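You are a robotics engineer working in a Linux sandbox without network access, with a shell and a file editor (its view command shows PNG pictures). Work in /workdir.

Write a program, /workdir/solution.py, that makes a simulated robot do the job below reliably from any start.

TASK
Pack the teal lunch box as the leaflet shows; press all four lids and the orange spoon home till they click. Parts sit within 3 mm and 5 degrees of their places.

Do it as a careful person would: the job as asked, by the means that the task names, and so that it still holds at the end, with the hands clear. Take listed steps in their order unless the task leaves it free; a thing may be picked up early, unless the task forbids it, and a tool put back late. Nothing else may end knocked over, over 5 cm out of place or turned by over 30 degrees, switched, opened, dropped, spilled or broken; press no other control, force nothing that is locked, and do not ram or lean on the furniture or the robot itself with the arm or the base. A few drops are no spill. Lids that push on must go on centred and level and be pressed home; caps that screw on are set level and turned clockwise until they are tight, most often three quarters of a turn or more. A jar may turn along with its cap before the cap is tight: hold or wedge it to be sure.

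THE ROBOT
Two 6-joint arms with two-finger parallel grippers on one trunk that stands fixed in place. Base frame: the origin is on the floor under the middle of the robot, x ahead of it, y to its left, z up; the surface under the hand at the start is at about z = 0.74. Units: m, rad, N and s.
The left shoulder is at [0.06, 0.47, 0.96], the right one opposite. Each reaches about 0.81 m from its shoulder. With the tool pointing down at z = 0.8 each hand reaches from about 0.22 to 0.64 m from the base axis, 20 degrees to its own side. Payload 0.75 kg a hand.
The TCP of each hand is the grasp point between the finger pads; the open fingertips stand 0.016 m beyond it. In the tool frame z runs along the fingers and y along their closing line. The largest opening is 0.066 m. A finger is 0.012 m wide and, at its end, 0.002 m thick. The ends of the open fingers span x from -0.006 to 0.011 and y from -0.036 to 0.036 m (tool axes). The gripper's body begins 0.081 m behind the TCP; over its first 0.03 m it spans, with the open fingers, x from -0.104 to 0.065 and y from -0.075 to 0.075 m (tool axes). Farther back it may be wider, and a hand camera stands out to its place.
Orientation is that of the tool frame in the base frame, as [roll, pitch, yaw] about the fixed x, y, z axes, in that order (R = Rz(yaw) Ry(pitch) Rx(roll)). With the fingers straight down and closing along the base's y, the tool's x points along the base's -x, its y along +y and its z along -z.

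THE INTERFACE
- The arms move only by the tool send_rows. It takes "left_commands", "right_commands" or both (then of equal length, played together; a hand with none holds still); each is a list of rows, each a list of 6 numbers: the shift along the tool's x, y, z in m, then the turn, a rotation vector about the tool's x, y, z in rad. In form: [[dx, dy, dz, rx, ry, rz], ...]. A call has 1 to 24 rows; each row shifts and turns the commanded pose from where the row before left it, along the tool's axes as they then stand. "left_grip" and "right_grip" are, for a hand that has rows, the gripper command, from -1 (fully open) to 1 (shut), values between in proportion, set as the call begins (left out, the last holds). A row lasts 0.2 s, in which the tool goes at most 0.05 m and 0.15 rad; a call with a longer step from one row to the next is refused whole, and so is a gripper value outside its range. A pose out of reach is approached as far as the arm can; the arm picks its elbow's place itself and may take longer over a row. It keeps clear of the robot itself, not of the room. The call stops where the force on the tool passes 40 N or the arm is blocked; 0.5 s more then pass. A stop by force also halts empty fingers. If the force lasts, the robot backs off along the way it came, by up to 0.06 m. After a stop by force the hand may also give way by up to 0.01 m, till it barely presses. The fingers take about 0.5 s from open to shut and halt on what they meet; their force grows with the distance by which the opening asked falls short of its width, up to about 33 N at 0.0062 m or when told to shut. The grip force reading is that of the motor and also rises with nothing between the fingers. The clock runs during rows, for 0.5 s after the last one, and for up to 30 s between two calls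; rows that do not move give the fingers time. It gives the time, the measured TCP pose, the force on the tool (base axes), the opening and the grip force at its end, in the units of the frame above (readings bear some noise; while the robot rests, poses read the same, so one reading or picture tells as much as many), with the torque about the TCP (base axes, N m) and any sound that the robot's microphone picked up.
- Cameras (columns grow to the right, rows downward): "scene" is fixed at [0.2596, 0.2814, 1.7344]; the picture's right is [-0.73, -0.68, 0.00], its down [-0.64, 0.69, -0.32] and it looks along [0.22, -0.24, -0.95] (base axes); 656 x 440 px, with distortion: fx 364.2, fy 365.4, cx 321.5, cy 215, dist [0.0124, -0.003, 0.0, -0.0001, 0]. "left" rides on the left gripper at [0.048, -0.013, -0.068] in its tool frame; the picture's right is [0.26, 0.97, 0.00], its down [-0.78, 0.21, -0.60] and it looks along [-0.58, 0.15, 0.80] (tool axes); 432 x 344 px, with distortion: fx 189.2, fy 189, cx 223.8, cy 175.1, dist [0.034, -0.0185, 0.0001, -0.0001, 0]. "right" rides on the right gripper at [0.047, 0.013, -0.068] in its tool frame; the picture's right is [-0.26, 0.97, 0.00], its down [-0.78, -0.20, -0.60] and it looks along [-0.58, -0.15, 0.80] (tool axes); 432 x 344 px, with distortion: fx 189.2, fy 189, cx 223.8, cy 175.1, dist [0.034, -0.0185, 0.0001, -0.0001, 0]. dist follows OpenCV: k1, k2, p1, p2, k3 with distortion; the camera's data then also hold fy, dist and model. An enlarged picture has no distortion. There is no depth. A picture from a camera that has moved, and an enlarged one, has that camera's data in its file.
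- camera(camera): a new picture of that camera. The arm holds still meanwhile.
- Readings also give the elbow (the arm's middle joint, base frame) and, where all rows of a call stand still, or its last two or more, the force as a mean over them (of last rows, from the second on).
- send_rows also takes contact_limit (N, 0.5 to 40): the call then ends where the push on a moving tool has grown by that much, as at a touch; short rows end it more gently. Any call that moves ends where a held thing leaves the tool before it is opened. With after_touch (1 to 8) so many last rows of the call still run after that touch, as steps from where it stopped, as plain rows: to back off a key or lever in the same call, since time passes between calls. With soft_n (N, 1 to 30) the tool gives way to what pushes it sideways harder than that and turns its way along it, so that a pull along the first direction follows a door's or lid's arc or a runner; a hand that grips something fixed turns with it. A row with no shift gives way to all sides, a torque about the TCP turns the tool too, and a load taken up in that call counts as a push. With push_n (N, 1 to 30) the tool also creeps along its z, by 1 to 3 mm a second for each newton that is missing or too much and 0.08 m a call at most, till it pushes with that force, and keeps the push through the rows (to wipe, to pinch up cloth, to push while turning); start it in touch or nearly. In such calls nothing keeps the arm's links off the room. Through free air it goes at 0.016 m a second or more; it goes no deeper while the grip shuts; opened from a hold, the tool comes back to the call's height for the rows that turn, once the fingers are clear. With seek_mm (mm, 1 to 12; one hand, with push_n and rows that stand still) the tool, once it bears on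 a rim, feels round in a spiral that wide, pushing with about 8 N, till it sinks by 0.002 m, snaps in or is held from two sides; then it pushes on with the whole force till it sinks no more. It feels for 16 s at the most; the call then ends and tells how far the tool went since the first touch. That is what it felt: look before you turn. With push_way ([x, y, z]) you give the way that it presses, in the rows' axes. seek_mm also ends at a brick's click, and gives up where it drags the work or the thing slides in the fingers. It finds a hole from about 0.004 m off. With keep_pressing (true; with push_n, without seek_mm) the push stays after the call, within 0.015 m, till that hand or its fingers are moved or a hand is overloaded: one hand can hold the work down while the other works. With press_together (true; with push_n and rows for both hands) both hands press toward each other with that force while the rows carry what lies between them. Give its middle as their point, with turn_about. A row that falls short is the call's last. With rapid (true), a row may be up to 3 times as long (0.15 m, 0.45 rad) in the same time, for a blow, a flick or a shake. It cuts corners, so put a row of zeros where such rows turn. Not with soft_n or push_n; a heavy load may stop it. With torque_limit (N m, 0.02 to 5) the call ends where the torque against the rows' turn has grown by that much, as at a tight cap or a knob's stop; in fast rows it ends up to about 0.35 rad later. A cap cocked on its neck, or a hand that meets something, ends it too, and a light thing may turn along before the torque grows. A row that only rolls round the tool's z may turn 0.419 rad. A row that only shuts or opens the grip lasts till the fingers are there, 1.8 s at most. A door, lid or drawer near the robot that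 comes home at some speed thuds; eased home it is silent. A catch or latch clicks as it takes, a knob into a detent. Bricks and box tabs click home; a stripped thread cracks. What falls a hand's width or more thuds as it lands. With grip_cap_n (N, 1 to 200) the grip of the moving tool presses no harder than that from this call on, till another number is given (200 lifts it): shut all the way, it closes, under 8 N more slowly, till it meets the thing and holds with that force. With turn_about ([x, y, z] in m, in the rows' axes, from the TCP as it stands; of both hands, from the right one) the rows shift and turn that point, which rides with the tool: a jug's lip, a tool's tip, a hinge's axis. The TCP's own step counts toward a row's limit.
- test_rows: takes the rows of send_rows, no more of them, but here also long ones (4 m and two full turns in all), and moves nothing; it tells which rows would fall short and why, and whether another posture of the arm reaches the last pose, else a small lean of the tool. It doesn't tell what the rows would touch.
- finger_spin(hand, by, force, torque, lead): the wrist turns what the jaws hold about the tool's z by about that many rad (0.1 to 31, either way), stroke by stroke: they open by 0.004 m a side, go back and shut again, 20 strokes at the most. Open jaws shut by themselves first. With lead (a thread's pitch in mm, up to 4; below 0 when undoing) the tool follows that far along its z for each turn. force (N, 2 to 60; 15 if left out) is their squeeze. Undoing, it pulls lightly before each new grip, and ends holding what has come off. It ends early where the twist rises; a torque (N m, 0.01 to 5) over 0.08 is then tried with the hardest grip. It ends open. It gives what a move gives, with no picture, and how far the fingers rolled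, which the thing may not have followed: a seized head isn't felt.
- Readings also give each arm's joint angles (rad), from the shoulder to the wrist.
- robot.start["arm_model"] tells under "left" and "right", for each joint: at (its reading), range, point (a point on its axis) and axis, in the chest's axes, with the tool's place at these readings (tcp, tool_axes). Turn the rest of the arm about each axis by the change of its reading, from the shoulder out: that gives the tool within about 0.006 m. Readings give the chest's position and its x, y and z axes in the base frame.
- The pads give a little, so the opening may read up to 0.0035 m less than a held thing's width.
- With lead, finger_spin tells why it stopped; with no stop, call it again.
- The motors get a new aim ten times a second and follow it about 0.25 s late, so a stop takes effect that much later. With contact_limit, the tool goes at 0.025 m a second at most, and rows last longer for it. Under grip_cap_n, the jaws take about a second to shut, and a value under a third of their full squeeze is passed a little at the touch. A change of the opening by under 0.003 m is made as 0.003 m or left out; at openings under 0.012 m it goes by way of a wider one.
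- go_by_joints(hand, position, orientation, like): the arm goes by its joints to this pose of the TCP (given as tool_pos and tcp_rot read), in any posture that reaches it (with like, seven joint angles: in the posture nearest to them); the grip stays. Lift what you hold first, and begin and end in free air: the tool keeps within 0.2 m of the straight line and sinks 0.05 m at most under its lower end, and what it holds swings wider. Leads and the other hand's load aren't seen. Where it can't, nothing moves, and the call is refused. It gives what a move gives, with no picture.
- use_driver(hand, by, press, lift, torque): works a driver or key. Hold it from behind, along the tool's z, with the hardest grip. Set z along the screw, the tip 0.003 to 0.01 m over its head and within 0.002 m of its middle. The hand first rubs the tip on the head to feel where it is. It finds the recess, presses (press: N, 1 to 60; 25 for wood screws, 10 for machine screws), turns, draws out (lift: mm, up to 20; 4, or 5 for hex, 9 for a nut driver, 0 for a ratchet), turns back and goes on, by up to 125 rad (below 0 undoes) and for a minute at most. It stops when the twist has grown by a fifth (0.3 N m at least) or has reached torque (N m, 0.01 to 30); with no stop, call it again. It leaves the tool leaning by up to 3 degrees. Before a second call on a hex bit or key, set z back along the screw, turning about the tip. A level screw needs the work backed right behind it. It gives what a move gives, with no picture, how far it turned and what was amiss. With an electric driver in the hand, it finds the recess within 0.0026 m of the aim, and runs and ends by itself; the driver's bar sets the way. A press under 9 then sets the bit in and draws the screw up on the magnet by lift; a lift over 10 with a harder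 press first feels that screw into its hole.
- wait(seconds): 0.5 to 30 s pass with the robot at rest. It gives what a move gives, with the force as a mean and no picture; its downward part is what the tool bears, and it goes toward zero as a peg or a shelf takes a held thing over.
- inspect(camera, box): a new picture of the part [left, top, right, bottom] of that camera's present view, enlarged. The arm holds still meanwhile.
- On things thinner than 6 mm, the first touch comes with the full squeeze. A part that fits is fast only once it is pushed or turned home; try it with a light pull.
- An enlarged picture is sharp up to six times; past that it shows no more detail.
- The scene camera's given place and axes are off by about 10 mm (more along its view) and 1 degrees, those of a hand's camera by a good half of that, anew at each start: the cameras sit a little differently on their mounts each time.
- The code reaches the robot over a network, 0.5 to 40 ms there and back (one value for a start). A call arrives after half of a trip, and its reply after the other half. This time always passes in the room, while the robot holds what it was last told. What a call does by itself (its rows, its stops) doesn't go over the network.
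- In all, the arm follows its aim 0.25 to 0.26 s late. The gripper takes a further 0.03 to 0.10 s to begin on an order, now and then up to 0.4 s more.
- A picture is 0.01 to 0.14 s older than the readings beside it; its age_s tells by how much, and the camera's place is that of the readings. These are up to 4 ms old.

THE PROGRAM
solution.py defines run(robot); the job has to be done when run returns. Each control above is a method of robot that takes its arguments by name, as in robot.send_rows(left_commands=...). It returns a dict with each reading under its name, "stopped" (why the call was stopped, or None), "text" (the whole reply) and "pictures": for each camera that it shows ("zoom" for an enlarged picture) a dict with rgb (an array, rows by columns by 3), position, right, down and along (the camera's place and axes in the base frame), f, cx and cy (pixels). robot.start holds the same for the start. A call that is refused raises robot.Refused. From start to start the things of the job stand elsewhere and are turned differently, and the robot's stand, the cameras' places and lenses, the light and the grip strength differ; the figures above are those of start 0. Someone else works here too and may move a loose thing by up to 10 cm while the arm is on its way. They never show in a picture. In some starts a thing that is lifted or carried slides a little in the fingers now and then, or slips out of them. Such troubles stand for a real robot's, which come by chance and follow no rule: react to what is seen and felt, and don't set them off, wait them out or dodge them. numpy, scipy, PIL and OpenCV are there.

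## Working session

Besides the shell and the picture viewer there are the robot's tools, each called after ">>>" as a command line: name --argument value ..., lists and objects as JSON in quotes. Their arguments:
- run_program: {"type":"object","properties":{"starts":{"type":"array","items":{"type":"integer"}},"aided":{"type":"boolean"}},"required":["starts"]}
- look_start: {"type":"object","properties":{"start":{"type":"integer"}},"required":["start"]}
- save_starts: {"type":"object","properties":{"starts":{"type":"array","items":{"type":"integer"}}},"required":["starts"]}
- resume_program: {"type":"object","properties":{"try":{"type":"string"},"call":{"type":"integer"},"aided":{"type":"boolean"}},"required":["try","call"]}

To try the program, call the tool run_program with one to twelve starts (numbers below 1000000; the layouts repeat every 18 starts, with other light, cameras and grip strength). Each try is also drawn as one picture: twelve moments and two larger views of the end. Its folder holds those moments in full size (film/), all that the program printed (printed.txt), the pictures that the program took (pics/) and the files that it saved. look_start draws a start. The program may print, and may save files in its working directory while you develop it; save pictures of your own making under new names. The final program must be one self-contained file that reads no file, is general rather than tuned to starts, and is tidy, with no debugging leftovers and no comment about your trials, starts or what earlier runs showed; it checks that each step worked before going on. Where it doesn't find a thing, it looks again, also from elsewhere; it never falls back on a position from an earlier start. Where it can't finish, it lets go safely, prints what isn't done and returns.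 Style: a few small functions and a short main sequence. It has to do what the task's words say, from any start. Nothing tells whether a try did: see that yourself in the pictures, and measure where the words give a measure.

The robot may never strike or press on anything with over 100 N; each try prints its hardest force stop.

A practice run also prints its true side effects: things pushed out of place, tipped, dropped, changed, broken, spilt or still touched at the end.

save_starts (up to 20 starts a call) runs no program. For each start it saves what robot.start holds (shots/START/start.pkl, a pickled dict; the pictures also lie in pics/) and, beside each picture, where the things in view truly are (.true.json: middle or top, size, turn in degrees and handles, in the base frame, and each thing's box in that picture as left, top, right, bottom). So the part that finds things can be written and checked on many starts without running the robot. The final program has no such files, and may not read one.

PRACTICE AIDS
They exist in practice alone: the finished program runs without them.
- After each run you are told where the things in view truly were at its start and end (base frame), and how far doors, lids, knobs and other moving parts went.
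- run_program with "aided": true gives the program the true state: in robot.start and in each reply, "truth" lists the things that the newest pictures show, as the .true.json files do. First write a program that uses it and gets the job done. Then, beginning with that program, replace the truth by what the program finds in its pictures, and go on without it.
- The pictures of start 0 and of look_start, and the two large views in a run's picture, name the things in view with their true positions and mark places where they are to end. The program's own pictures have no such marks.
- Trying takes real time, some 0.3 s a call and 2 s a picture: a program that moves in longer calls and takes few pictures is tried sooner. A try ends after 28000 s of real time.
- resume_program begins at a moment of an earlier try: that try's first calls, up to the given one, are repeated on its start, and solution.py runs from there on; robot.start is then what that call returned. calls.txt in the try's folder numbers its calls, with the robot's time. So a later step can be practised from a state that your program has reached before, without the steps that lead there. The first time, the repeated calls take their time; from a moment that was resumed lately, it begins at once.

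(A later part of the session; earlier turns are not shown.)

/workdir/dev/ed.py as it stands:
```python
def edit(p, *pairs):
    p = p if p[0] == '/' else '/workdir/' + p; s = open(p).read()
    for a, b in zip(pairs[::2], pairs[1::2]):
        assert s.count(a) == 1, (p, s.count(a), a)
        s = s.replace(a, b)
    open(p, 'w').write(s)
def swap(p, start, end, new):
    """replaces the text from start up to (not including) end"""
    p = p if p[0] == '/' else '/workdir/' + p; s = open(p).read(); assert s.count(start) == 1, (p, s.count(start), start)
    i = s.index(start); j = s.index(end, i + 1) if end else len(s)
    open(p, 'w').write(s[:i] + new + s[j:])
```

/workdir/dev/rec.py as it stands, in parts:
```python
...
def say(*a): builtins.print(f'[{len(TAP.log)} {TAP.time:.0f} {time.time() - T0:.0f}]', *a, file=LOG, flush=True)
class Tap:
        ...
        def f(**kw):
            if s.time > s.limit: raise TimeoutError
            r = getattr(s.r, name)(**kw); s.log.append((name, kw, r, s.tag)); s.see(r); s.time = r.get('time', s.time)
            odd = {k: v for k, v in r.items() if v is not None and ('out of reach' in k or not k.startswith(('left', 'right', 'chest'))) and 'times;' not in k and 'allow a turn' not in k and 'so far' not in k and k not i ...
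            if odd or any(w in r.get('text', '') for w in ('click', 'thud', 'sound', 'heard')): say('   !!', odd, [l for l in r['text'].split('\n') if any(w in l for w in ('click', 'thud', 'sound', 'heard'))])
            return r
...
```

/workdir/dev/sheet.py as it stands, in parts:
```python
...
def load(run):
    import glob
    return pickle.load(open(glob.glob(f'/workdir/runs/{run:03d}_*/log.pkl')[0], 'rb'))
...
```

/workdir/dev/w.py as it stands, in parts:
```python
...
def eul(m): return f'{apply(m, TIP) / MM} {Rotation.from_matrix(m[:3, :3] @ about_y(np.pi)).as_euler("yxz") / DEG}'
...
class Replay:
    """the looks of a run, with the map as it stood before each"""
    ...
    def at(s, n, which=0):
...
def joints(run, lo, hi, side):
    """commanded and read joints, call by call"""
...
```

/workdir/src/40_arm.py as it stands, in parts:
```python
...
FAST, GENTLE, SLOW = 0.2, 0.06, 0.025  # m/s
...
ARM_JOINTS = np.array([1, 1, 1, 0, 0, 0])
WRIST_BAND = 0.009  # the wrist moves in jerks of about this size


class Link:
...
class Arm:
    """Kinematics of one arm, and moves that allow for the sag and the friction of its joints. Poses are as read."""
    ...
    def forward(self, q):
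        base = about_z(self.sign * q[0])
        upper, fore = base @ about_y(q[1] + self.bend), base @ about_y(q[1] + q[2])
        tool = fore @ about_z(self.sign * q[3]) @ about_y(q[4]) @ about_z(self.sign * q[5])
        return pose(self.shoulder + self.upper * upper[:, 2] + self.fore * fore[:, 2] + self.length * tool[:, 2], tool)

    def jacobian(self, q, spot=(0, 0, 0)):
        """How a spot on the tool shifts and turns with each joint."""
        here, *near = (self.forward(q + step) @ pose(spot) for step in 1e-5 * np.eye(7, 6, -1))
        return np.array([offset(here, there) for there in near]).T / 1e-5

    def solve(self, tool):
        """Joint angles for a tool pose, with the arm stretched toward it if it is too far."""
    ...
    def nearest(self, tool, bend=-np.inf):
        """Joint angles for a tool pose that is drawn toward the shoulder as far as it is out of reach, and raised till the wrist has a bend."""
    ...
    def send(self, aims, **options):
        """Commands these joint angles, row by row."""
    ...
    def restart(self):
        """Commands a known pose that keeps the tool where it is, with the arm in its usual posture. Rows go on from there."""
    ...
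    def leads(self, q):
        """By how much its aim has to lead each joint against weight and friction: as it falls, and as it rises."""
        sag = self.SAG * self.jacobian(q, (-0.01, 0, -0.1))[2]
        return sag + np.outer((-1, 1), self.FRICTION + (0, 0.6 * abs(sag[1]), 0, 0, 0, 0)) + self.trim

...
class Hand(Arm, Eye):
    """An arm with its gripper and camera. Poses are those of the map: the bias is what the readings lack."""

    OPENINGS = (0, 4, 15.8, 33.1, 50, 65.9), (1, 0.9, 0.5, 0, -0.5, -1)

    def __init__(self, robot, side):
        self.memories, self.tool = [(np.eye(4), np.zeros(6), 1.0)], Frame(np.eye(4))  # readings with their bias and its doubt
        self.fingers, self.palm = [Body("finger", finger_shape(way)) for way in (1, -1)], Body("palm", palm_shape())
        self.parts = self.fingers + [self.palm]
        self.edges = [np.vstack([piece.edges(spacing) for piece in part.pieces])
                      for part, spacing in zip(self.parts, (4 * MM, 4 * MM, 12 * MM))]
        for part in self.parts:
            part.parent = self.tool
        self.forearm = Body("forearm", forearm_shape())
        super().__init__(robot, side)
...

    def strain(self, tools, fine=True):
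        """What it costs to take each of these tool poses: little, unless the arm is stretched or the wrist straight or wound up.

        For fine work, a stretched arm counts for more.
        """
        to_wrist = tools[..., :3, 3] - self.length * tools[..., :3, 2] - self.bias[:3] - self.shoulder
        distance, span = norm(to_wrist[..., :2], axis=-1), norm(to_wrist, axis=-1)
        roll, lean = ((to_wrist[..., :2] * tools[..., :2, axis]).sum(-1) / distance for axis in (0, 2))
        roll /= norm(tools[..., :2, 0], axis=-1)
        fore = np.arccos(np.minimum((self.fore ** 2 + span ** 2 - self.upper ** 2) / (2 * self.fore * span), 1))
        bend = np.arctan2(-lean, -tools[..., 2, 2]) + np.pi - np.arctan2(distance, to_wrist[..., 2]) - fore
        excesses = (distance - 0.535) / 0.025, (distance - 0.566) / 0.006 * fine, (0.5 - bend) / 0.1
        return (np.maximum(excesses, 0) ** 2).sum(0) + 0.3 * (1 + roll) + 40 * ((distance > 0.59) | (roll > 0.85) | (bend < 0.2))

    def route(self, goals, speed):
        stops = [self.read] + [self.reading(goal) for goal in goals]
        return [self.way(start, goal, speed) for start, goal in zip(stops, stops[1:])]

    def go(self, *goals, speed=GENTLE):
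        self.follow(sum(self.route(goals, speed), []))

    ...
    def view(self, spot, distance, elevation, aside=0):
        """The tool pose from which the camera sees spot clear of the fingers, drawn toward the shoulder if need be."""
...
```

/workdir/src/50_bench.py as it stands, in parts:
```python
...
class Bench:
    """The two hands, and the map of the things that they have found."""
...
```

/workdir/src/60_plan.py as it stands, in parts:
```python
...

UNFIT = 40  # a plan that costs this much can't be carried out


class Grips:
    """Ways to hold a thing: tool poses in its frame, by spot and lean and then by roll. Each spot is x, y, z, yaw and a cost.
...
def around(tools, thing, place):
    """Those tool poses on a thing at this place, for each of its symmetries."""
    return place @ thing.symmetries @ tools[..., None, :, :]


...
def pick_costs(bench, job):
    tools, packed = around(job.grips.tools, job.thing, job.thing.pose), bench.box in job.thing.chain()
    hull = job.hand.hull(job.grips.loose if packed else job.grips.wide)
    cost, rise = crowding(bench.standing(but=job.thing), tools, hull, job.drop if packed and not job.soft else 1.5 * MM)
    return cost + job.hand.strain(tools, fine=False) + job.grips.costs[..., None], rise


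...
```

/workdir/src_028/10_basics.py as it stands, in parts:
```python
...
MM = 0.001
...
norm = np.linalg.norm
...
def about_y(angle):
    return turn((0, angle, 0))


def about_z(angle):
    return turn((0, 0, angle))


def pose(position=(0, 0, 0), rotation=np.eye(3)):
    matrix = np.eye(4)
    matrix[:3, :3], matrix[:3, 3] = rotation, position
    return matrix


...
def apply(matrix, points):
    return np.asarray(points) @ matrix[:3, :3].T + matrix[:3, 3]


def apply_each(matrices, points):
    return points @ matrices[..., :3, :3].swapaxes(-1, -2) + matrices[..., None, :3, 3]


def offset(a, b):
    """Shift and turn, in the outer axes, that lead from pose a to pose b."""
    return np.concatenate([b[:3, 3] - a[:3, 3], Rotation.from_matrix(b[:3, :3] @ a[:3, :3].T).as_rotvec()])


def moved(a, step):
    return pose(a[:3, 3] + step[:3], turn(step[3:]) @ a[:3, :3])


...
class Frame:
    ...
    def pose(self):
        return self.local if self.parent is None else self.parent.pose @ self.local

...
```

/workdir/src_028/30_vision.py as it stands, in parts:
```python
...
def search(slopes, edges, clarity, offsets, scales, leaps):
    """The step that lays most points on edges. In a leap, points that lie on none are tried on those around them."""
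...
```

```bash
cd /workdir && ./p <<'EOF'
from w import *
import re
from scipy.optimize import least_squares
D = []
for side,y,z,lean,heading,tools,txt in pickle.load(open('/workdir/runs/031_start22/probe.pkl','rb')):
    m = re.search(r'short: row ([\d, ]+) \(row (\d+): (.*?); short by ([\d.]+)', txt)
    if not m or 'body' not in m[3] or side != 'right': continue
    D.append((pose((float(m[4]) - 0.001, 0, 0)) @ tools[int(m[2]) - 1], (y, z, lean, heading)))
T = np.array([d[0] for d in D])
def gap(v, T):
    p = apply_each(T, np.array([[v[0], v[1], v[2]], [v[0], -v[1], v[2]]]))
    return norm(np.maximum(p[..., [0, 2]] - v[3:5], 1e-6), axis=-1).min(-1) - v[5]
best = None
for k in range(60):
    v0 = np.array([0.05, 0.02, -0.1, 0.1, 0.8, 0.05]) + np.random.randn(6) * 0.02
    r = least_squares(gap, v0, args=(T,), loss='soft_l1', f_scale=0.002, bounds=([-1, 0, -1, -1, 0, 0.03], [1, 1, 1, 1, 2, 0.2])) if v0[1] > 0 and v0[5] > .03 else None
    if r is not None and (best is None or r.cost < best.cost): best = r
print(best.x.round(4).tolist(), best.cost)
for d, g in zip(D, gap(best.x, T)): print(d[1], round(g * 1000, 1), end='; ')
EOF
```

```text
[-0.0077, 0.0229, -0.0693, 0.1006, 0.6983, 0.2] 0.00019084937667124814
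(0.0, 0.78, 24, 0) -7.0; (0.0, 0.78, 24, 25) 1.0; (0.0, 0.78, 24, 50) 4.2; (0.0, 0.78, 35, 0) 13.1; (0.0, 0.78, 35, 25) 7.9; (0.0, 0.78, 35, 50) -1.2; (0.0, 0.78, 43, 0) 5.7; (0.0, 0.78, 43, 25) 0.3; (0.0, 0.78, 43, 50) -7.1; (0.0, 0.78, 51, 0) -3.5; (0.0, 0.78, 51, 25) -7.6; (0.12, 0.78, 24, 25) 1.0; (0.12, 0.78, 24, 50) 4.2; (0.12, 0.78, 35, 25) 7.9; (0.12, 0.78, 35, 50) -1.2; (0.12, 0.78, 43, 25) 0.3; (0.12, 0.78, 43, 50) -7.1; (0.12, 0.78, 51, 25) -7.6; (0.12, 0.78, 51, 50) -3.1; (0.06, 0.76, 35, 10) -2.9; (0.06, 0.76, 51, 10) 3.6; (0.06, 0.8, 35, 10) 1.7; (0.06, 0.8, 51, 10) 9.7; (0.06, 0.83, 35, 10) 14.9; (0.06, 0.83, 51, 10) -1.4; (0.0, 0.78, -12, 0) -2.2; (0.0, 0.78, 0, 0) -2.3; (0.0, 0.78, 0, 90) 0.8; (0.0, 0.78, 12, 0) -2.9; (0.0, 0.78, 12, 90) 1.2; 
```

```bash
cd /workdir && ./p <<'EOF'
from ed import *
swap('src/40_arm.py', '    def strain(self', '    def route(self', '''    def strain(self, tools, fine=True):
        """What it costs to take each of these tool poses: little, unless the arm is stretched, the wrist straight or wound up,
        or the camera close to the robot's platform. For fine work, a stretched arm counts for more.
        """
        tools = pose(-self.bias[:3]) @ tools
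        to_wrist = tools[..., :3, 3] - self.length * tools[..., :3, 2] - self.shoulder
        distance, span = norm(to_wrist[..., :2], axis=-1), norm(to_wrist, axis=-1)
        roll, lean = ((to_wrist[..., :2] * tools[..., :2, axis]).sum(-1) / distance for axis in (0, 2))
        roll /= norm(tools[..., :2, 0], axis=-1)
        fore = np.arccos(np.minimum((self.fore ** 2 + span ** 2 - self.upper ** 2) / (2 * self.fore * span), 1))
        bend = np.arctan2(-lean, -tools[..., 2, 2]) + np.pi - np.arctan2(distance, to_wrist[..., 2]) - fore
        room = (apply_each(tools, self.CAMERA_SIDES) - self.PLATFORM_EDGE)[..., ::2].max(-1).min(-1)
        excesses = (distance - 0.535) / 0.025, (distance - 0.566) / 0.006 * fine, (0.5 - bend) / 0.1, (0.025 - room) / 0.007
        unfit = (distance > 0.59) | (roll > 0.85) | (bend < 0.2) | (room < 0.004)
        return (np.maximum(excesses, 0) ** 2).sum(0) + 0.3 * (1 + roll) + UNFIT * unfit

''')
edit('src/40_arm.py', '''    OPENINGS = (0, 4, 15.8, 33.1, 50, 65.9), (1, 0.9, 0.5, 0, -0.5, -1)
''', '''    OPENINGS = (0, 4, 15.8, 33.1, 50, 65.9), (1, 0.9, 0.5, 0, -0.5, -1)
    CAMERA_SIDES = np.array([(60, 25, -90), (60, -25, -90)]) * MM
    PLATFORM_EDGE = np.array([0.177, 0, 0.855])  # the camera stays ahead of it or above it
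''', '''WRIST_BAND = 0.009  # the wrist moves in jerks of about this size
''', '''WRIST_BAND = 0.009  # the wrist moves in jerks of about this size
UNFIT = 40  # a plan that costs this much can't be carried out
''')
edit('src/60_plan.py', '''UNFIT = 40  # a plan that costs this much can't be carried out


''', '')
EOF
(cd dev; (OMP_NUM_THREADS=1 python3 t6.py 1 2 3 4 9 > /tmp/a.txt & OMP_NUM_THREADS=1 python3 t6.py 12 13 15 16 > /tmp/b.txt; wait); cat /tmp/a.txt /tmp/b.txt); ./lg 030_start21 150 280 -v | grep -v "swoop travel" | cut -c1-170
```

```text
1: | BOX [348.  -1.] -86 | lond l12 d541 | shod l0 d529 | shod l12 d478 | greg l24 d493 | yelq l24 ^4 d565 | foib l0 ^36 d484 | foib l0 ^28 d504 | blui l12 ^6 d543 | man l24 ^9 d542 | lunb l12 d517 | oras l0 d525
2: | BOX [329.  18.] -90 | lond l12 d545 | shod l0 d539 | shod l24 d475 | greg l12 d479 | yelq l24 d552 | foib l0 ^36 d456 | foib l0 ^25 d478 | blui l0 ^6 d531 | man l12 ^6 d547 | lunb l12 d522 | oras l0 d537
3: | BOX [388. 112.] -81 | lond l35 d545 | shod l43 r-5 ^5 d563 | shod l51 r-10 ^11 d526 | greg l12 d440 | yelq l12 d532 | foib l0 ^36 d414 | foib l12 ^9 d403 | blui l0 ^6 d489 | man l12 ^4 d513 | lunb l35 r5 d568 | oras l35 d543
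4: | BOX [333. 124.] -88 | lond l24 d532 | BOX [357. 132.] -76 | shod l43 ^4 d568 | shod l43 ^4 d539 | greg l24 d391 | yelq l12 d498 | foib l0 ^36 d382 | foib l12 ^9 d363 | blui l0 ^6 d458 | man l12 ^4 d480 | BOX [333. 116.] -88 | lunb l24 r5 d560 | oras l24 d547
9: | BOX [327.  19.] -92 | lond l12 d544 | shod l0 d539 | shod l12 d493 | greg l24 d464 | yelq l24 d548 | foib l0 ^36 d453 | foib l0 ^28 d477 | blui l0 ^6 d528 | man l12 ^6 d543 | lunb l12 d521 | oras l0 d539
12: | BOX [331.  21.] -90 | lond l12 d549 | shod l0 d542 | shod l24 d479 | greg l24 d464 | yelq l24 d550 | foib l0 ^36 d455 | foib l0 ^25 d477 | blui l0 ^6 d530 | man l12 ^6 d545 | lunb l12 d525 | oras l0 d541
13: | BOX [390.  55.] -87 | lond l12 d545 | shod l24 r-5 d549 | shod l35 r-5 ^3 d505 | greg l24 d470 | yelq l24 d538 | foib l0 ^36 d459 | foib l12 ^9 d449 | blui l0 ^6 d533 | man l12 ^6 d548 | lunb l24 d553 | oras l24 d522
15: | BOX [360.   2.] -107 | lond l12 d542 | shod l0 d546 | shod l12 d504 | greg l12 d524 | yelq l24 d563 | foib l0 ^36 d483 | foib l0 ^28 d517 | blui l12 ^6 d518 | man l12 ^6 d564 | lunb l12 d520 | oras l12 d506
16: | BOX [367. 145.] -78 | lond l43 ^3 d550 | shod l43 ^6 d582 | shod l43 r-5 ^7 d553 | greg l12 d401 | yelq l12 d501 | foib l0 ^36 d377 | foib l0 ^28 d399 | blui l0 ^6 d452 | man l0 ^8 d502 | BOX [355. 129.] -90 | lunb l35 r5 d562 | oras l35 d537
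150 look l [-0.2 0 0 0 0 0] r [-0.2 -0.4 -0.1 0.4 0.1 -0.2] tealunbox:.78/242 shodiv:.80/51
150 END short divider [1.7 0 0] done true [7 -31.9 -2] yaw -90 tilt [4, 0] map-true [0.4 0.2 0.4]
150 choose_stand -> (array([390.3, 141]), -78, None) cpu 1.3
150 fetch short divider
150 choose_grip -> ('[16 0 32.8] [-35 -16 180]', '[-35 0 180]') cpu 0.1
151 grip r 65.9 -> 66 0.2
153 look r [0.5 0.4 -2.5 -0.5 -0.1 0] shodiv:.88/55
157 swoop 4 [-4.7 0.3 1.4 0.2 0.3 -0.1] dq [4 0.6 3.4]
159 swoop 2 [-3 -1.3 -2.5 0.3 0.4 -0.1] dq [8.3 0.4 -2.2]
160 swoop 1 [-3.5 -1.9 -4.5 0.1 0.4 -0.1] dq [6 -2 -2.5]
161 swoop 1 [-4.7 -0.4 -3.1 0.3 0.6 0.2] dq [11.2 5.6 -5.5]
162 look r [-1.8 1.6 -3.3 0.6 0 -0.2] shodiv:.80/52
164 swoop 2 [-4.3 -2.8 -4.5 -0.1 0.4 -0.2] dq [4.9 -7.6 -5.5]
166 swoop 2 [-2.5 -0.7 -4.7 -0.1 0.1 0.1] dq [-0.2 1.2 -0.7]
167 swoop 1 [-2.4 -0.7 -2.8 -0.1 0.2 -0.1] dq [-3.4 1.5 6.8]
168 swoop 1 [-2.7 -0.2 -3.6 0 -0.2 0.2] dq [3.1 -5.5 -7.5]
169 grip r 20 -> 20 0.1
170 lower True [-4.2 -0.5 -4.5 -0.3 0.6 0.2]
170 TROUBLE short divider: the fingers did not get down to the short divider
171 grip r 23 -> 23 0.1
172 choose_stand -> (array([390.3, 141]), -78, None) cpu 1.2
172 fetch short divider
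172 choose_grip -> ('[16 0 32.8] [-35 -16 180]', '[-35 0 180]') cpu 0.2
173 grip r 65.9 -> 66 0
175 look r [-0.4 0.5 -1.6 0.1 0 0.1] shodiv:.83/48
177 swoop 2 [-4.6 -0.6 -1.1 -0.1 -0.4 0.2] dq [1.8 -14.3 -10.4]
179 swoop 2 [-5 -0.8 -2.3 -0.1 0 -0.1] dq [2.6 -14.3 -4.2]
181 swoop 2 [-4 -1.7 -2.9 -0.3 0.1 0.1] dq [-3.5 -0.6 -0.6]
183 swoop 2 [-3.2 -2.9 -3 -0.2 0.1 0] dq [-0.3 -2.5 -3.6]
184 look r [0 0.2 0.2 0 0 0] shodiv:.80/46
185 swoop 1 [-3.9 -2.2 -3 -0.3 0.3 0.5] dq [-4.3 10.2 -3]
187 swoop 2 [-3.2 -0.9 -2.5 -0.4 -0.3 0] dq [-7.2 -8.8 0]
188 swoop 1 [-4 -2 -3.8 -0.4 -0.2 -0.1] dq [-2.8 -14.7 -5.2]
192 swoop 4 [-3.7 -1.4 -1.2 0.3 0.5 0] dq [9.7 5 -2.7]
193 grip r 20 -> 20 0.1
194 lower True [-5.5 -1.7 -3.8 0.2 1.2 -0.2]
194 TROUBLE short divider: the fingers did not get down to the short divider
195 grip r 23 -> 23 0.1
196 choose_stand -> (array([390.3, 141]), -78, None) cpu 1.4
196 fetch short divider
196 choose_grip -> ('[16 0 33.3] [-43 -10 180]', '[-43 0 180]') cpu 0.2
197 grip r 65.9 -> 66 0.1
199 look r [0.6 -1.9 0.2 0.1 0.6 -0.3] tealunbox:.63/12 shodiv:.92/45
203 swoop 4 [-4.5 -3.1 1.3 0 0.4 -0.2] dq [3 -2.2 -0.8]
207 swoop 4 [-3.5 -0.4 -0.3 0 0.1 -0.1] dq [1.2 -2.2 1.5]
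208 swoop 1 [-4.5 -1.5 -2.4 -0.1 0.3 -0.2] dq [3 -6.8 -0.7]
210 swoop 2 [-4.9 -1.3 -4.1 -0.2 0.5 -0.1] dq [-0.6 -3.9 2.6]
211 look r [-0.5 2.4 -0.5 0.2 -0.3 0.2] shodiv:.66/43
215 swoop 4 [-4.6 -3.6 -3.5 -0.2 0.5 -0.2] dq [1.3 -3.1 -2.2]
219 swoop 4 [-4 -1.3 -3.8 0 0.5 -0.2] dq [3.1 -1.6 1.5]
221 swoop 2 [-4.3 -2.4 -3.2 -0.1 0.4 -0.4] dq [3.2 -7.2 -0.4]
223 swoop 2 [-4.7 -0.7 -2.6 -0.1 0.3 0.3] dq [0.9 3.6 -2.4]
224 grip r 20 -> 20 0
225 lower True [-3.5 -1.9 -3.8 -0.1 0.9 -0.1]
225 TROUBLE short divider: the fingers did not get down to the short divider
226 grip r 23 -> 23 0.1
227 choose_stand -> (array([390.3, 141]), -78, None) cpu 1.2
227 fetch short divider
227 choose_grip -> ('[-16 0 32.8] [-35 -10 0]', '[-35 0 0]') cpu 0.1
228 grip r 65.9 -> 66 0
230 look r [0 -0.3 -0.3 -0.2 0.1 0.1] shodiv:.75/48
232 swoop 2 [-3 -1 1.5 0 -0.6 0.2] dq [2.2 -9.2 -10.6]
236 swoop 4 [-4.5 -1.1 -1.9 -0.1 0.3 -0.3] dq [0.1 -5.3 5]
239 swoop 3 [-2 -0.6 -2.5 -0.1 -0.3 -0.4] dq [-3.1 -12.6 5]
243 swoop 4 [-4.3 -1.3 -2.5 -0.1 0.1 -0.6] dq [0 -14.9 6]
244 look r [-0.1 0.1 0.3 -0.1 0.1 0.1] shodiv:.75/49
248 swoop 4 [-0.9 -1.2 -1.6 0 -0.7 0.5] dq [1 -3.2 -15.6]
249 grip r 20 -> 20.2 0.1
250 lower True [-1.5 -0.9 -1.3 -0.2 -0.1 0.4]
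251 grip r 0 -> 2.1 33.1
253 deliver short divider
253 choose_seat -> (0, np.float64(3.8)) cpu 0
256 look l [0.4 -0.3 0.1 0.1 -0.1 0] r [1.4 -0.1 -0.9 0.2 0.1 0.2] tealunbox:.76/242 shodiv:.88/84 shodiv:.80/87
256 in hand [5.3 0 54.7] [-179.9 -34.8 179.6] in box [41.3 -30.7 84.4 -0.6 -0.7 90.7] true [41 -30.4 78] yaw -89 tilt [1, 0] map-true [0.1 -0.4 0.5]
256 choose_seat -> (0, np.float64(6.8)) cpu 0
258 swoop 2 [-1.2 0.1 0.9 0.9 -0.9 0] dq [-14.7 -4.7 10.4]
260 look l [-0.1 -0.1 0.2 0 0 0] r [0.1 -0.1 0 0.1 0 0] tealunbox:.75/242 shodiv:.86/80 shodiv:.84/87
260 in hand [4.7 -0.1 55] [-179.6 -34.3 179.7] in box [37.4 -30.4 64.8 2.1 -0.3 90] true [37.6 -31.8 58] yaw -90 tilt [2, 0] map-true [0.2 0.7 0.9]
262 swoop 2 [-1.5 -0.9 -0.3 0.5 -0.1 -0.2] dq [1.8 2.8 -0.7]
263 swoop 1 [-0.4 0.2 0.8 0.8 -0.1 -0.1] dq [3.8 -4 -2.6]
265 look l [0 0.1 0.1 0 0 0] r [0.1 -0.1 -0.1 0.1 0.1 0.1] tealunbox:.76/228 shodiv:.82/80 shodiv:.80/86
265 in hand [4.7 0 54.7] [-179.5 -34.4 179.7] in box [37.4 -30.8 61.3 0.8 0.8 90] true [36.6 -31.6 55] yaw -90 tilt [1, 0] map-true [1.1 0.7 0.4]
267 lower True [2.1 -3.9 -0.5 -0.4 0.1 -0.3]
268 wriggle [0.2 0.5 -1.4 -1 0.3 0]
272 lower True [0 0.2 0.5 -0.2 0.1 -0.1]
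274 look l [0 0.1 0.1 0 0.1 -0.1] r [0.8 -0.9 -0.1 0 0.2 0.3] tealunbox:.75/191 shodiv:.76/47 shodiv:.59/25
274 in hand [5.3 0.1 55.1] [-179.7 -34 179.8] in box [39.5 -31.6 9.2 -0.2 -0.3 90.5] true [38.4 -32.9 4] yaw -90 tilt [0, 0] map-true [0.9 1.3 -0.7]
276 grip r 13 -> 13.8 0.2
279 grip r 65.9 -> 66 0
```

```bash
cd /workdir && ./p <<'EOF'
from w import *
R = Replay('030_start21'); b, jobs, P, _, _ = R.at(184); h = b.right
print(h.upper, h.fore, h.length, h.bend, h.limits.T.tolist(), h.shoulder, 'bias', h.bias / U)
for z in (0.88, 0.9, 0.92, 0.94, 0.96, 0.98, 1.0):
    t = pose(np.r_[h.shoulder[:2] + (0.65, 0), z - h.length], about_y(np.pi)); q = h.nearest(t); f = h.forward(q); print(z, norm(f[:2, 3] - h.shoulder[:2]).round(4), q[1:3])
print('q', h.q, 'wrist', apply(h.read, (0, 0, -h.length)) - h.shoulder, norm((apply(h.read, (0, 0, -h.length)) - h.shoulder)[:2]).round(4))
job = jobs[2]; tools = around(job.grips.tools, job.thing, job.thing.pose); cost, rise = pick_costs(b, job)
d = norm((tools[..., :3, 3] - h.length * tools[..., :3, 2] - h.bias[:3] - h.shoulder)[..., :2], axis=-1)
for i in np.argsort(cost.ravel())[:25]:
    k = np.unravel_index(i, cost.shape); print(k[2], eul(job.grips.tools[k[:2]]), cost[k].round(1), d[k].round(3), rise[k].round(4))
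joints('030_start21', 184, 195, 'right')
EOF
```

```text
0.30580330279445966 0.29999378326892046 0.19974826657570774 0.1960053986125564 [[-3.05433, 3.05433], [-1.81514, 1.22173], [0.03491, 3.10669], [-3.05433, 3.05433], [-1.8326, 2.19911], [-3.05433, 3.05433]] [ 0.06 -0.47  0.96] bias [ 2.01 26.86 -5.01 -1.48 -2.56  3.57]
0.88 0.5707 [1.2  0.82]
0.9 0.5798 [1.2  0.75]
0.92 0.5863 [1.2  0.69]
0.94 0.5928 [1.21 0.61]
0.96 0.5967 [1.2  0.54]
0.98 0.5993 [1.2  0.48]
1.0 0.6006 [1.2  0.42]
q [ 0.44  1.06  0.83  0.63  0.9  -1.46] wrist [0.52 0.24 0.  ] 0.5761
0 [30.    0.   33.27] [-43. -10. 180.] 12.2 0.586 0.0
1 [-30.     0.    33.27] [-43. -10.  -0.] 12.2 0.586 0.0
1 [-16.     0.    33.73] [-51. -10.  -0.] 12.3 0.586 0.0
0 [16.    0.   33.73] [-51. -10. 180.] 12.3 0.586 0.0
1 [-30.     0.    33.73] [-51. -10.  -0.] 12.6 0.582 0.0
0 [30.    0.   33.73] [-51. -10. 180.] 12.6 0.582 0.0
1 [-16.     0.    32.75] [-35. -16.   0.] 14.6 0.581 0.0
0 [16.    0.   32.75] [-35. -16. 180.] 14.6 0.581 0.0
0 [16.    0.   33.27] [-43. -16. 180.] 14.7 0.575 0.0
1 [-16.     0.    33.27] [-43. -16.   0.] 14.7 0.575 0.0
1 [-30.     0.    32.75] [-35. -16.   0.] 14.9 0.575 0.0
0 [30.    0.   32.75] [-35. -16. 180.] 14.9 0.575 0.0
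0 [ 0.    0.   33.27] [-43. -16. 180.] 15.0 0.581 0.0
1 [ 0.    0.   33.27] [-43. -16.   0.] 15.0 0.581 0.0
1 [-30.     0.    33.27] [-43. -16.   0.] 15.1 0.57 0.0
0 [30.    0.   33.27] [-43. -16. 180.] 15.1 0.57 0.0
0 [ 0.    0.   32.75] [-35. -16. 180.] 15.1 0.587 0.0
1 [ 0.    0.   32.75] [-35. -16.   0.] 15.1 0.587 0.0
0 [16.    0.   33.73] [-51. -16. 180.] 15.4 0.573 0.0
1 [-16.     0.    33.73] [-51. -16.  -0.] 15.4 0.573 0.0
1 [ 0.    0.   33.73] [-51. -16.  -0.] 15.5 0.578 0.0
0 [ 0.    0.   33.73] [-51. -16. 180.] 15.5 0.578 0.0
0 [30.    0.   31.95] [-24. -16. 180.] 15.6 0.586 0.0
1 [-30.     0.    31.95] [-24. -16.  -0.] 15.6 0.586 0.0
0 [30.    0.   33.73] [-51. -16. 180.] 15.9 0.568 0.0
trim [[0, 12, -12, 0, 6, 0], [-1, 12, -12, 0, 10, 4]] q [ 0.44  1.06  0.83  0.63  0.9  -1.46]
185 20 aim [  4   5 -44   0  10   9] q [ 0 -2  4  2  2 -2] aim-q [  5   7 -48  -1   8  11] [ 617.16 -103.69  787.95]
186 14 aim [  6 -61   1   0  -9   9] q [  0 -33  26   2  -9   1] aim-q [  6 -28 -25  -2   0   8] [ 618.43 -103.42  800.71]
187 13 aim [  6   1 -35   0  -9   9] q [  4  -8  15  -1 -17   1] aim-q [  2   9 -50   2   8   8] [ 617.82 -102.42  788.51]
188 20 aim [  6  -3 -27   0  -9   9] q [  3 -12  27   3 -23  -4] aim-q [  3   9 -55  -3  14  13] [ 617.01 -103.5   787.18]
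189 14 aim [ -4 -26 -18   0   4   9] q [  2 -35  38   2 -14  -4] aim-q [ -6   8 -56  -1  18  13] [ 616.09 -103.51  797.64]
190 7 aim [ -4 -29 -12   0   4   9] q [  2 -31  30  -5  -2   5] aim-q [ -6   2 -42   5   6   3] [ 615.32 -104.01  796.95]
191 10 aim [ -5 -23  -5  16   4   9] q [  2 -26  40   9 -10   0] aim-q [ -7   3 -45   7  14   9] [ 613.47 -103.79  791.45]
192 20 aim [  3   1 -33  16   4   9] q [-2 -6 11 16 -3 -2] aim-q [  5   7 -43   0   7  10] [ 617.32 -102.94  789.77]
193 3 aim [  3   1 -33  16   4   9] q [-2 -5 10 18 -4 -2] aim-q [  5   6 -43  -2   8  11] [ 617.17 -102.63  789.17]
194 5 aim [  3  28 -54  16   4   9] q [ -2  15   9  23 -10  -6] aim-q [  5  13 -62  -7  14  14] [ 615.47 -103.2   777.2 ]
195 3 aim [  3  28 -54  16   4   9] q [-1 20 -1 16 -3 -6] aim-q [  4   8 -52   0   7  14] [ 615.79 -103.25  776.83]
```

```bash
cd /workdir && ./p <<'EOF'
from w import *
for run in ('030_start21', '030_start34', '028_start106'):
    L = pickle.load(open(f'/workdir/runs/{run}/log.pkl', 'rb'))
    class F: start = L[0][2]
    print(run); 
    m = F.start['arm_model']['right']; print({k: np.round(v, 4).tolist() for k, v in m.items() if k in ('point', 'tcp', 'at')})
    h = Arm(F, 'right'); rows = []
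    for i, (nm, kw, r, _) in enumerate(L):
        if 'right_commands' in kw:
            j = np.delete(r['right_joint angles'], 2); t = pose(r['right_tool_pos'], Rotation.from_euler('xyz', r['right_tcp_rot']).as_matrix())
            o = offset(h.forward(j), t); A = about_z(j[0]); rows.append(np.r_[i + 1, o[:3] @ A / MM, o[3:] @ A * 1000, j, r['right_joint angles'][2]])
    rows = np.array(rows); print(rows[:, 1:7].mean(0), rows[:, 1:7].std(0))
    if run == '030_start21': print(rows[::6])
EOF
```

```text
030_start21
{'at': [1.0668, 0.3546, 0.0, 1.1399, 0.0009, 1.6694, 1.0599], 'point': [[0.06, -0.47, -0.0481], [0.06, -0.47, 0.0], [0.06, -0.47, 0.0], [0.1373, -0.3299, 0.2606], [0.2336, -0.1553, 0.2759], [0.2818, -0.068, 0.2835], [0.2806, -0.07, 0.1788]], 'tcp': [0.2796, -0.0718, 0.0838]}
[ 0.07  0.01  0.14  0.75 -0.15 -0.54] [0.23 0.38 0.43 1.03 1.21 1.01]
[[  7.     0.14   0.31   0.03  -0.08  -0.29  -0.27   0.85  -0.36   2.2    0.1    0.52  -0.13   0.  ]
 [ 48.     0.09   0.16  -0.08   1.65  -0.83  -0.63   0.96  -0.24   2.1    0.19   0.48  -0.17   0.  ]
 [ 56.     0.44  -0.96   0.44   0.71  -1.02  -1.53   0.26   0.93   1.13   0.73   1.05  -1.65   0.  ]
 [ 64.    -0.01   0.16   0.29  -0.3   -0.11   0.01   0.83   0.88   0.96   0.57   0.98  -1.12   0.  ]
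 [ 72.    -0.11   0.01   0.79   0.52  -0.9   -0.53   0.82   0.88   0.98   0.58   0.97  -1.13   0.  ]
 [ 82.     0.46  -0.59   0.5    0.64  -3.07  -0.5    0.82   0.93   1.01   0.64   0.91  -1.21   0.  ]
 [ 90.     0.12   0.37  -0.11   0.09  -0.15   0.37   0.82   0.98   1.02   0.68   0.86  -1.25   0.  ]
 [ 99.     0.44   0.72   0.65   1.26  -1.28  -0.93   0.2    1.11   0.76   0.83   1.2   -1.66   0.  ]
 [105.     0.42   0.16   0.75   2.19  -0.97  -0.24   0.2    1.15   0.73   0.82   1.22  -1.66   0.  ]
 [112.    -0.24  -0.31   0.54   1.91   1.78   1.61   0.18   1.1    0.79   0.82   1.19  -1.69   0.  ]
 [118.     0.04   0.12   0.15   1.52   0.7   -1.24   0.18   1.11   0.78   0.82   1.2   -1.69   0.  ]
 [126.     0.02   0.45  -0.68   0.43   0.93   1.12   1.31   0.88   1.01  -0.79   0.99   1.56   0.  ]
 [136.    -0.27  -0.32  -0.3   -0.38  -0.07   1.21   1.31   0.95   0.98  -0.79   0.98   1.56   0.  ]
 [144.    -0.28   0.31  -0.44  -1.53   0.24  -1.95   1.31   1.01   0.98  -0.83   0.95   1.62   0.  ]
 [152.     0.35   0.02   1.12   1.86  -1.64   0.61   0.45   1.03   0.76   0.59   0.94  -1.47   0.  ]
 [159.    -0.01   0.4   -0.2    1.95   0.98  -0.94   0.43   1.09   0.81   0.71   0.88  -1.53   0.  ]
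 [166.     0.28  -0.45   0.17   0.29  -1.29  -0.92   0.44   1.09   0.78   0.65   0.91  -1.48   0.  ]
 [172.    -0.05   0.56  -0.19   0.99  -0.39   0.06   0.44   1.06   0.76   0.62   0.98  -1.43   0.  ]
 [179.     0.13  -0.56   0.16  -1.03   0.27   1.43   0.44   1.05   0.84   0.63   0.89  -1.46   0.  ]
 [186.     0.24   0.87   0.68   1.95  -1.58   1.33   0.44   1.03   0.85   0.63   0.89  -1.46   0.  ]
 [192.     0.12  -0.06  -0.09   0.76   0.38  -1.58   0.43   1.05   0.84   0.64   0.89  -1.47   0.  ]
 [198.     0.24  -0.31   0.54   2.6    0.17  -0.51   0.38   1.03   0.73   0.77   1.09  -1.44   0.  ]
 [205.     0.41  -0.27   0.3    0.82  -1.82  -1.55   0.39   1.05   0.87   0.84   0.93  -1.62   0.  ]
 [212.     0.26  -0.17   0.35   0.5   -0.73  -0.18   0.39   1.04   0.89   0.84   0.93  -1.62   0.  ]
 [218.     0.36   0.01   1.18   1.65  -1.83  -0.34   0.39   1.05   0.88   0.85   0.93  -1.63   0.  ]
 [224.     0.17  -0.64  -0.78   1.34   0.49  -1.31   0.39   1.07   0.86   0.85   0.93  -1.63   0.  ]
 [231.    -0.14  -0.77  -0.06   0.57  -0.05  -2.48   0.44   1.     0.89   0.63   0.87  -1.47   0.  ]
 [237.     0.37  -0.1    1.01   1.21  -0.97  -0.97   0.44   1.01   0.87   0.63   0.89  -1.46   0.  ]
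 [243.     0.38   0.09   1.1    0.1   -1.6   -0.64   0.44   1.03   0.88   0.63   0.87  -1.46   0.  ]
 [250.     0.25  -0.57   0.93   0.28  -1.47  -0.44   0.44   1.06   0.86   0.64   0.87  -1.49   0.  ]
 [258.     0.45   0.12   0.81  -0.66  -2.39  -1.07   1.25   0.8    1.15  -0.63   0.94   1.45   0.  ]
 [268.     0.03   0.12   0.02   0.23  -0.95  -0.45   1.25   0.86   1.09  -0.6    0.97   1.42   0.  ]
 [276.     0.12   0.37   0.19  -2.83  -0.22   1.     1.25   0.9    1.12  -0.64   0.9    1.48   0.  ]]
030_start34
{'at': [0.9531, 0.513, 0.0, 0.9598, 0.0005, 1.6928, 0.9456], 'point': [[0.06, -0.47, -0.0481], [0.06, -0.47, 0.0], [0.06, -0.47, 0.0], [0.1753, -0.3077, 0.2322], [0.2906, -0.1454, 0.2518], [0.3482, -0.0643, 0.2615], [0.3467, -0.0663, 0.1568]], 'tcp': [0.3454, -0.0681, 0.0619]}
[ 0.06 -0.08 -0.09  0.18 -0.34 -0.5 ] [0.25 0.43 0.43 0.98 1.05 1.12]
028_start106
{'at': [0.9585, 0.5336, 0.0, 0.9573, 0.0012, 1.6736, 0.9495], 'point': [[0.06, -0.47, -0.0481], [0.06, -0.47, 0.0], [0.06, -0.47, 0.0], [0.1772, -0.3032, 0.228], [0.2917, -0.14, 0.244], [0.349, -0.0585, 0.252], [0.3475, -0.0604, 0.1473]], 'tcp': [0.3463, -0.0621, 0.0523]}
[ 0.17  0.03  0.15  0.57 -0.43 -0.7 ] [0.26 0.38 0.44 0.97 1.18 1.11]
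```

```bash
cd /workdir && ./lg 030_start22 1 480 -v | grep "swoop travel" | cut -c1-100 | awk '{printf "%s | ", $0; if (NR%2==0) print ""}' | sed 's/swoop travel//g'; ./p <<'EOF'
from w import *
np.set_printoptions(precision=1, suppress=True, linewidth=200)
for f in sorted(glob.glob('/workdir/runs/029_*/leads.pkl'))[:2]:
    R = pickle.load(open(f.replace('leads', 'log'), 'rb'))
    class F: start = R[0][2]
    out = pickle.load(open(f, 'rb')); arms = {s: Arm(F, s) for s in ('left', 'right')}
    rows = [o for o in out if o[1] >= 0]
    for a, b in zip(rows[::2], rows[1::2]):
        h = arms[a[0]]; la, lb = a[3] - a[4], b[3] - b[4]; q = (a[4] + b[4]) / 2
        print(a[0][0], a[1], ((la + lb) / 2 - h.leads(q).mean(0)) * 1000, ((la - lb) / 2 * a[2] - np.diff(h.leads(q), axis=0)[0] / 2) * 1000, q)
EOF
```

```text
6  l [0.4 1.2 1.6 -0.3 -0.5 -0.1] | 7  r [-0.5 -1.4 1.4 0.4 -0.3 -0.3] | 
9  l [-1.2 1.6 -0.2 -0.2 0 -0.1] | 11  r [-0.2 0 0.3 0 -0.3 0.2] | 
15  l [-0.9 0.3 1.1 0.1 0 0] | 17  l [0.4 -0.4 0.1 -0.1 0 0.1] | 
21  r [-1.3 -0.1 0.2 0.2 0.1 -0.1] | 25  r [-0.9 0.9 -0.2 0.2 -0.1 0.2] | 
28  l [1 1.8 -2.4 0.2 0 -0.2] | 45  l [-0.8 -1.2 1.3 -0.3 -0.2 -0.2] | 
46  r [-0.4 -0.3 0.7 0 -0.2 0.2] | 49  r [-2.1 -0.5 -2 0.1 0.3 -0.1] | 
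59  r [-2.3 -1.3 -3.7 -0.4 0.1 0.2] | 91  r [-1.5 -2.8 -1.1 -0.1 0.4 -0.1] | 
103  r [-2.6 -2.5 -5.9 -1 0.3 0.1] | 125  r [1.8 -3.5 -4.8 -1 -0.1 -0.1] | 
144  r [1.2 -3.3 -3.4 -0.6 -0.2 -0.1] | 163  r [-1.6 -1.3 -2.5 0 0.4 0] | 
183  r [0 0.1 1.8 0.2 -0.1 0.3] | 196  r [-2.5 -2.4 -3.2 -0.6 0 0.5] | 
217  r [0.1 -0.5 2.1 -0.1 -0.3 0.4] | 242  r [0.9 -1 -0.7 -0.1 -0.1 0.2] | 
262  r [2.2 -1.2 1.2 -0.1 -0.3 -0.2] | 286  r [-0.6 -3.6 -2.5 -0.1 0.1 -0.4] | 
308  r [-2.4 -0.4 1.5 -0.1 0.1 0] | 322  r [-2.3 -1.1 -4.4 -0.7 -0.2 0.2] | 
344  r [0.3 -2.1 -2 -0.5 -0.1 0.2] | 375  r [1.2 -1.3 -2.7 -0.4 -0.3 0.1] | 
396  r [1.4 -0.4 -1.5 -0.1 -0.2 0.3] | 416  r [-1.3 -1.6 -1.6 -0.2 0.1 0.2] | 
436  r [-1.2 -0.2 1.4 0 -0.2 0.3] | 450  r [-4.1 -0.5 -4.2 -0.5 0.2 0.6] | 
l 0 [-0.7  2.8 -3.1  2.  -1.5  0.2] [-0.3 -0.6 -0.7 -2.5 -1.3 -3.7] [ 0.7 -0.   2.2  0.   1.  -0. ]
l 1 [-1.3 -1.   2.3  1.6 -5.1  1.5] [-0.9 -1.5 -2.5 -0.6 -1.2 -2.5] [ 0.7  0.3  1.8  0.   1.1 -0.6]
l 2 [-1.6  1.6 -6.2 -1.5  2.9 -1.2] [-1.   0.7  2.1 -5.  -0.   0.8] [0.7 0.6 1.3 0.  1.3 0.6]
l 3 [ 2.   1.5 -5.6 -0.2  2.1  1.5] [-3.6  1.3  3.3 -0.1  4.1 -4.7] [ 0.7  0.9  0.7  0.   1.6 -0. ]
l 4 [-0.5 -0.3  0.2  2.3  1.8 -0.8] [-0.5 -0.8 -1.1 -0.6 -1.8 -2.6] [0.7 0.7 1.2 0.  0.6 0. ]
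l 5 [ -0.3 -20.3  35.8  -0.8 -18.1   9.8] [ -0.5 -12.2 -30.9  -3.1 -11.2   7. ] [ 0.6  1.2  0.3 -0.7  1.5  1.4]
l 6 [-0.1  2.8 -3.1 -0.6  2.8  0.8] [-1.7 -1.5 -5.5 -1.6 -7.6 -4.3] [ 0.1  0.3  1.8  0.   0.9 -0. ]
l 7 [ 0.3 -3.4  9.7  2.  -4.7 -5.8] [-0.5 -0.7 -3.4 -3.3 -2.8 -0.8] [ 0.7  0.9  0.9  0.8  1.3 -1.6]
r 0 [ 1.9 -1.  -0.2 -2.2  1.2  2.3] [ 2.1  1.6  1.5 -1.6  1.2 -2.3] [ 0.7 -0.   2.2  0.   1.  -0. ]
r 1 [ 3.2  0.6 -1.3  0.4  0.2  5.7] [-1.6  3.4  1.9 -1.4  0.6 -1.9] [ 0.7  0.3  1.8  0.   1.1 -0.6]
r 2 [ 1.1  1.9 -2.1  1.  -1.8  3.8] [-1.2  0.3 -1.4 -0.8 -4.5 -3.1] [0.7 0.6 1.3 0.  1.3 0.6]
r 3 [ 1.7 -5.2  8.  -1.9 -6.4  1.2] [ -1.4  -8.2 -15.   -2.4  -9.7  -2.4] [ 0.7  0.9  0.7  0.   1.6 -0. ]
r 4 [ 1.3  4.  -3.  -7.4  0.5  7.7] [-0.9 -0.4  0.7 -1.4 -1.1 -2.4] [ 0.7  0.7  1.2  0.   0.6 -0. ]
r 5 [ 1.  -3.9 10.6  3.3 -9.5  6.3] [ -0.  -12.5 -24.3  -2.4  -9.3   0.9] [ 0.6  1.2  0.3 -0.7  1.5  1.4]
r 6 [ 1.5  1.9  0.9  3.3 -5.   4.5] [-1.7 -0.8 -1.6 -1.7 -2.8 -4.6] [ 0.1  0.3  1.8  0.   0.9 -0. ]
r 7 [ 0.2  2.4  0.  -0.9 -1.4 -4.1] [ 0.   3.   1.5 -2.8 -4.6  0.8] [ 0.7  0.9  0.9  0.8  1.3 -1.6]
l 0 [ 1.   2.5 -1.8 -1.5 -0.7 -0.6] [ 1.3 -1.7 -1.6 -2.4 -2.4 -0.5] [ 0.7 -0.1  2.2  0.   1.  -0. ]
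l 1 [ 1.   1.7 -1.   0.9 -3.3  0.5] [ 0.  -0.9 -1.5 -3.6 -4.5 -1.8] [ 0.7  0.3  1.8  0.   1.1 -0.6]
l 2 [ 0.4  2.3 -3.3  0.9 -0.2  2. ] [ 1.3  1.5  2.6 -2.5  0.3  1.1] [0.7 0.6 1.3 0.  1.3 0.6]
l 3 [-0.2 -5.2  7.7  2.1 -7.7  4.3] [ 0.6 -2.5 -4.1 -2.3 -2.2  1. ] [ 0.7  0.9  0.7  0.   1.6 -0. ]
l 4 [ 0.9  1.9 -2.3 -3.7  3.5  3.3] [-0.4 -0.3  3.5  5.4  0.7 -6.5] [0.7 0.7 1.2 0.  0.6 0. ]
l 5 [-0.8 68.4 -7.8 -1.   4.2  4.9] [  0.3  28.7  21.3  -1.7   9.5 -14.8] [ 0.6  1.1  0.4 -0.7  1.5  1.4]
l 6 [-2.4 -0.5  1.1  2.5 -0.8 -5.3] [ 2.5 -0.   0.3 -4.4 -2.1  1.8] [0.1 0.3 1.8 0.  0.9 0. ]
l 7 [ 0.8 -1.5  1.2 -3.  -2.5 -0.2] [ 0.3  1.5  4.3 -3.2  0.5  1.8] [ 0.7  0.9  0.9  0.8  1.3 -1.6]
r 0 [-2.2 -1.7  0.4  1.2 -2.7 -3.3] [ 2.4 -0.6 -0.4 -1.5  0.1  0.1] [ 0.7 -0.   2.2  0.   1.  -0. ]
r 1 [-0.6  1.4 -0.4  0.2 -0.3 -0.5] [ 1.  -1.1 -2.2 -2.7 -1.1  2.4] [ 0.7  0.3  1.8  0.   1.1 -0.6]
r 2 [ 0.5  0.8 -1.5 -0.2  0.9  2.8] [ 1.2 -1.8 -3.  -3.5 -2.8  1.8] [0.7 0.6 1.3 0.  1.3 0.6]
r 3 [-0.8  1.4 -1.9  0.9 -2.2  2.5] [-0.8  0.2 -0.5  0.8 -0.9 -2.8] [ 0.7  0.9  0.7  0.   1.6 -0. ]
r 4 [ 0.   3.5 -3.1 -2.9  0.4  0.6] [ 0.4 -0.5  0.6 -2.5  1.5 -8. ] [0.7 0.7 1.2 0.  0.6 0. ]
r 5 [  0.9  -8.9  18.9   0.5 -10.    8.5] [ 0.6 -1.5 -3.  -1.4 -3.  -8.6] [ 0.6  1.2  0.3 -0.7  1.5  1.4]
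r 6 [-1.1  0.2  1.  -1.3 -2.9 -3.7] [ 0.6  1.   0.  -4.2 -1.9 -3.7] [ 0.1  0.3  1.8  0.   0.9 -0. ]
r 7 [ 0.1 -4.3  7.1 -1.4 -2.7 -4.8] [ 1.2 -2.9 -7.  -1.5 -7.1 -4.5] [ 0.7  0.9  0.9  0.8  1.3 -1.6]
```

```bash
cd /workdir && cat > dev/e24.py <<'EOF'

def main(R):
    b = Bench(R); h = b.right
    for x in b.hands: x.restart()
    b.left.go(b.left.view(b.box.pose[:3, 3] + (0, 0, 0.12), 0.39, 29), speed=FAST)
    home = h.view(b.box.pose[:3, 3] + (0, 0, 0.12), 0.39, 29)
    def probe(tag):
        for q in ([0.44, 0.93, 0.78, 0.63, 0.9, -1.46], [0.44, 0.93, 0.78, 0.0, 1.3, 0], [0.44, 1.05, 0.55, 0.63, 1.0, -1.46]):
            q = np.array(q); h.go(h.forward(q), speed=FAST); out = []
            for sign in (1, -1, 1):
                s = np.array([0, 1, -1, 0, 0, 0]); a0 = h.solve(h.command); a1 = q + sign * s * 0.04
                h.send(list(np.linspace(a0, a1, 9)[1:]) + [a1]); out.append((h.solve(h.command) - h.q - h.leads(h.q).mean(0)) * 1000)
            mid = (out[1] + out[2]) / 2
            say(tag, q[1:4], 'centre', mid, 'mm', h.jacobian(h.q)[:3] @ mid, 'half', (out[2] - out[1])[1:3] / 2)
    probe('fresh')
    rng = np.random.default_rng(0)
    for k in range(24):
        h.go(moved(home, rng.uniform(-1, 1, 6) * (0.05, 0.05, 0.03, 0.2, 0.2, 0.7)), speed=FAST if k % 2 else GENTLE)
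    probe('used')
    h.restart(); probe('again')
EOF
./mk dev/e24.py
```

```text
(no output)
```

>>> run_program --starts '[21]' --aided true

```text
start 21: the program ran to its end; ended at 202 s after 71 calls; force stops 0; side effects: none; picture: runs/032_start21/film.png
truly, at the start (base frame, m): teal lunch box middle [0.532, 0.136, 0.769], turned -93.0 degrees; long divider middle [0.57, -0.142, 0.767], turned -87.0 degrees; short divider middle [0.624, -0.079, 0.767], turned -87.0 degrees; short divider middle [0.63, -0.199, 0.767], turned -87.0 degrees; green guacamole pot middle [0.624, 0.324, 0.764], turned -1.0 degrees; red salsa pot middle [0.626, 0.475, 0.764], turned -1.0 degrees; yellow queso pot middle [0.625, 0.4, 0.764], turned -1.0 degrees; foil burrito middle [0.455, 0.447, 0.762], turned -91.0 degrees; foil burrito middle [0.38, 0.448, 0.762], turned -91.0 degrees; blue ice pack middle [0.36, 0.32, 0.766], turned -150.0 degrees; mandarin middle [0.456, 0.334, 0.762], turned -1.0 degrees; green pot lid middle [0.541, 0.401, 0.749], turned -1.0 degrees; red pot lid middle [0.54, 0.325, 0.749], turned -1.0 degrees; yellow pot lid middle [0.542, 0.477, 0.749], turned -1.0 degrees; lunch box lid middle [0.408, -0.15, 0.757], turned -87.0 degrees; orange spoon middle [0.526, -0.144, 0.749], turned -87.0 degrees
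truly, at the end (base frame, m): teal lunch box middle [0.532, 0.136, 0.769], turned -93.0 degrees; long divider middle [0.57, -0.142, 0.767], turned -87.0 degrees; short divider middle [0.624, -0.079, 0.767], turned -87.0 degrees; green guacamole pot middle [0.624, 0.324, 0.764], turned -1.0 degrees; red salsa pot middle [0.626, 0.475, 0.764], turned -1.0 degrees; yellow queso pot middle [0.625, 0.4, 0.764], turned -1.0 degrees; foil burrito middle [0.455, 0.447, 0.762], turned -91.0 degrees; foil burrito middle [0.38, 0.448, 0.762], turned -91.0 degrees; blue ice pack middle [0.36, 0.32, 0.766], turned -150.0 degrees; mandarin middle [0.456, 0.334, 0.762], turned -1.0 degrees; green pot lid middle [0.541, 0.401, 0.749], turned -1.0 degrees; red pot lid middle [0.54, 0.325, 0.749], turned -1.0 degrees; yellow pot lid middle [0.542, 0.477, 0.749], turned -1.0 degrees; lunch box lid middle [0.408, -0.15, 0.757], turned -87.0 degrees; orange spoon middle [0.526, -0.144, 0.749], turned -87.0 degrees; grey drying tray middle [0.492, -0.146, 0.749], turned -87.0 degrees
```

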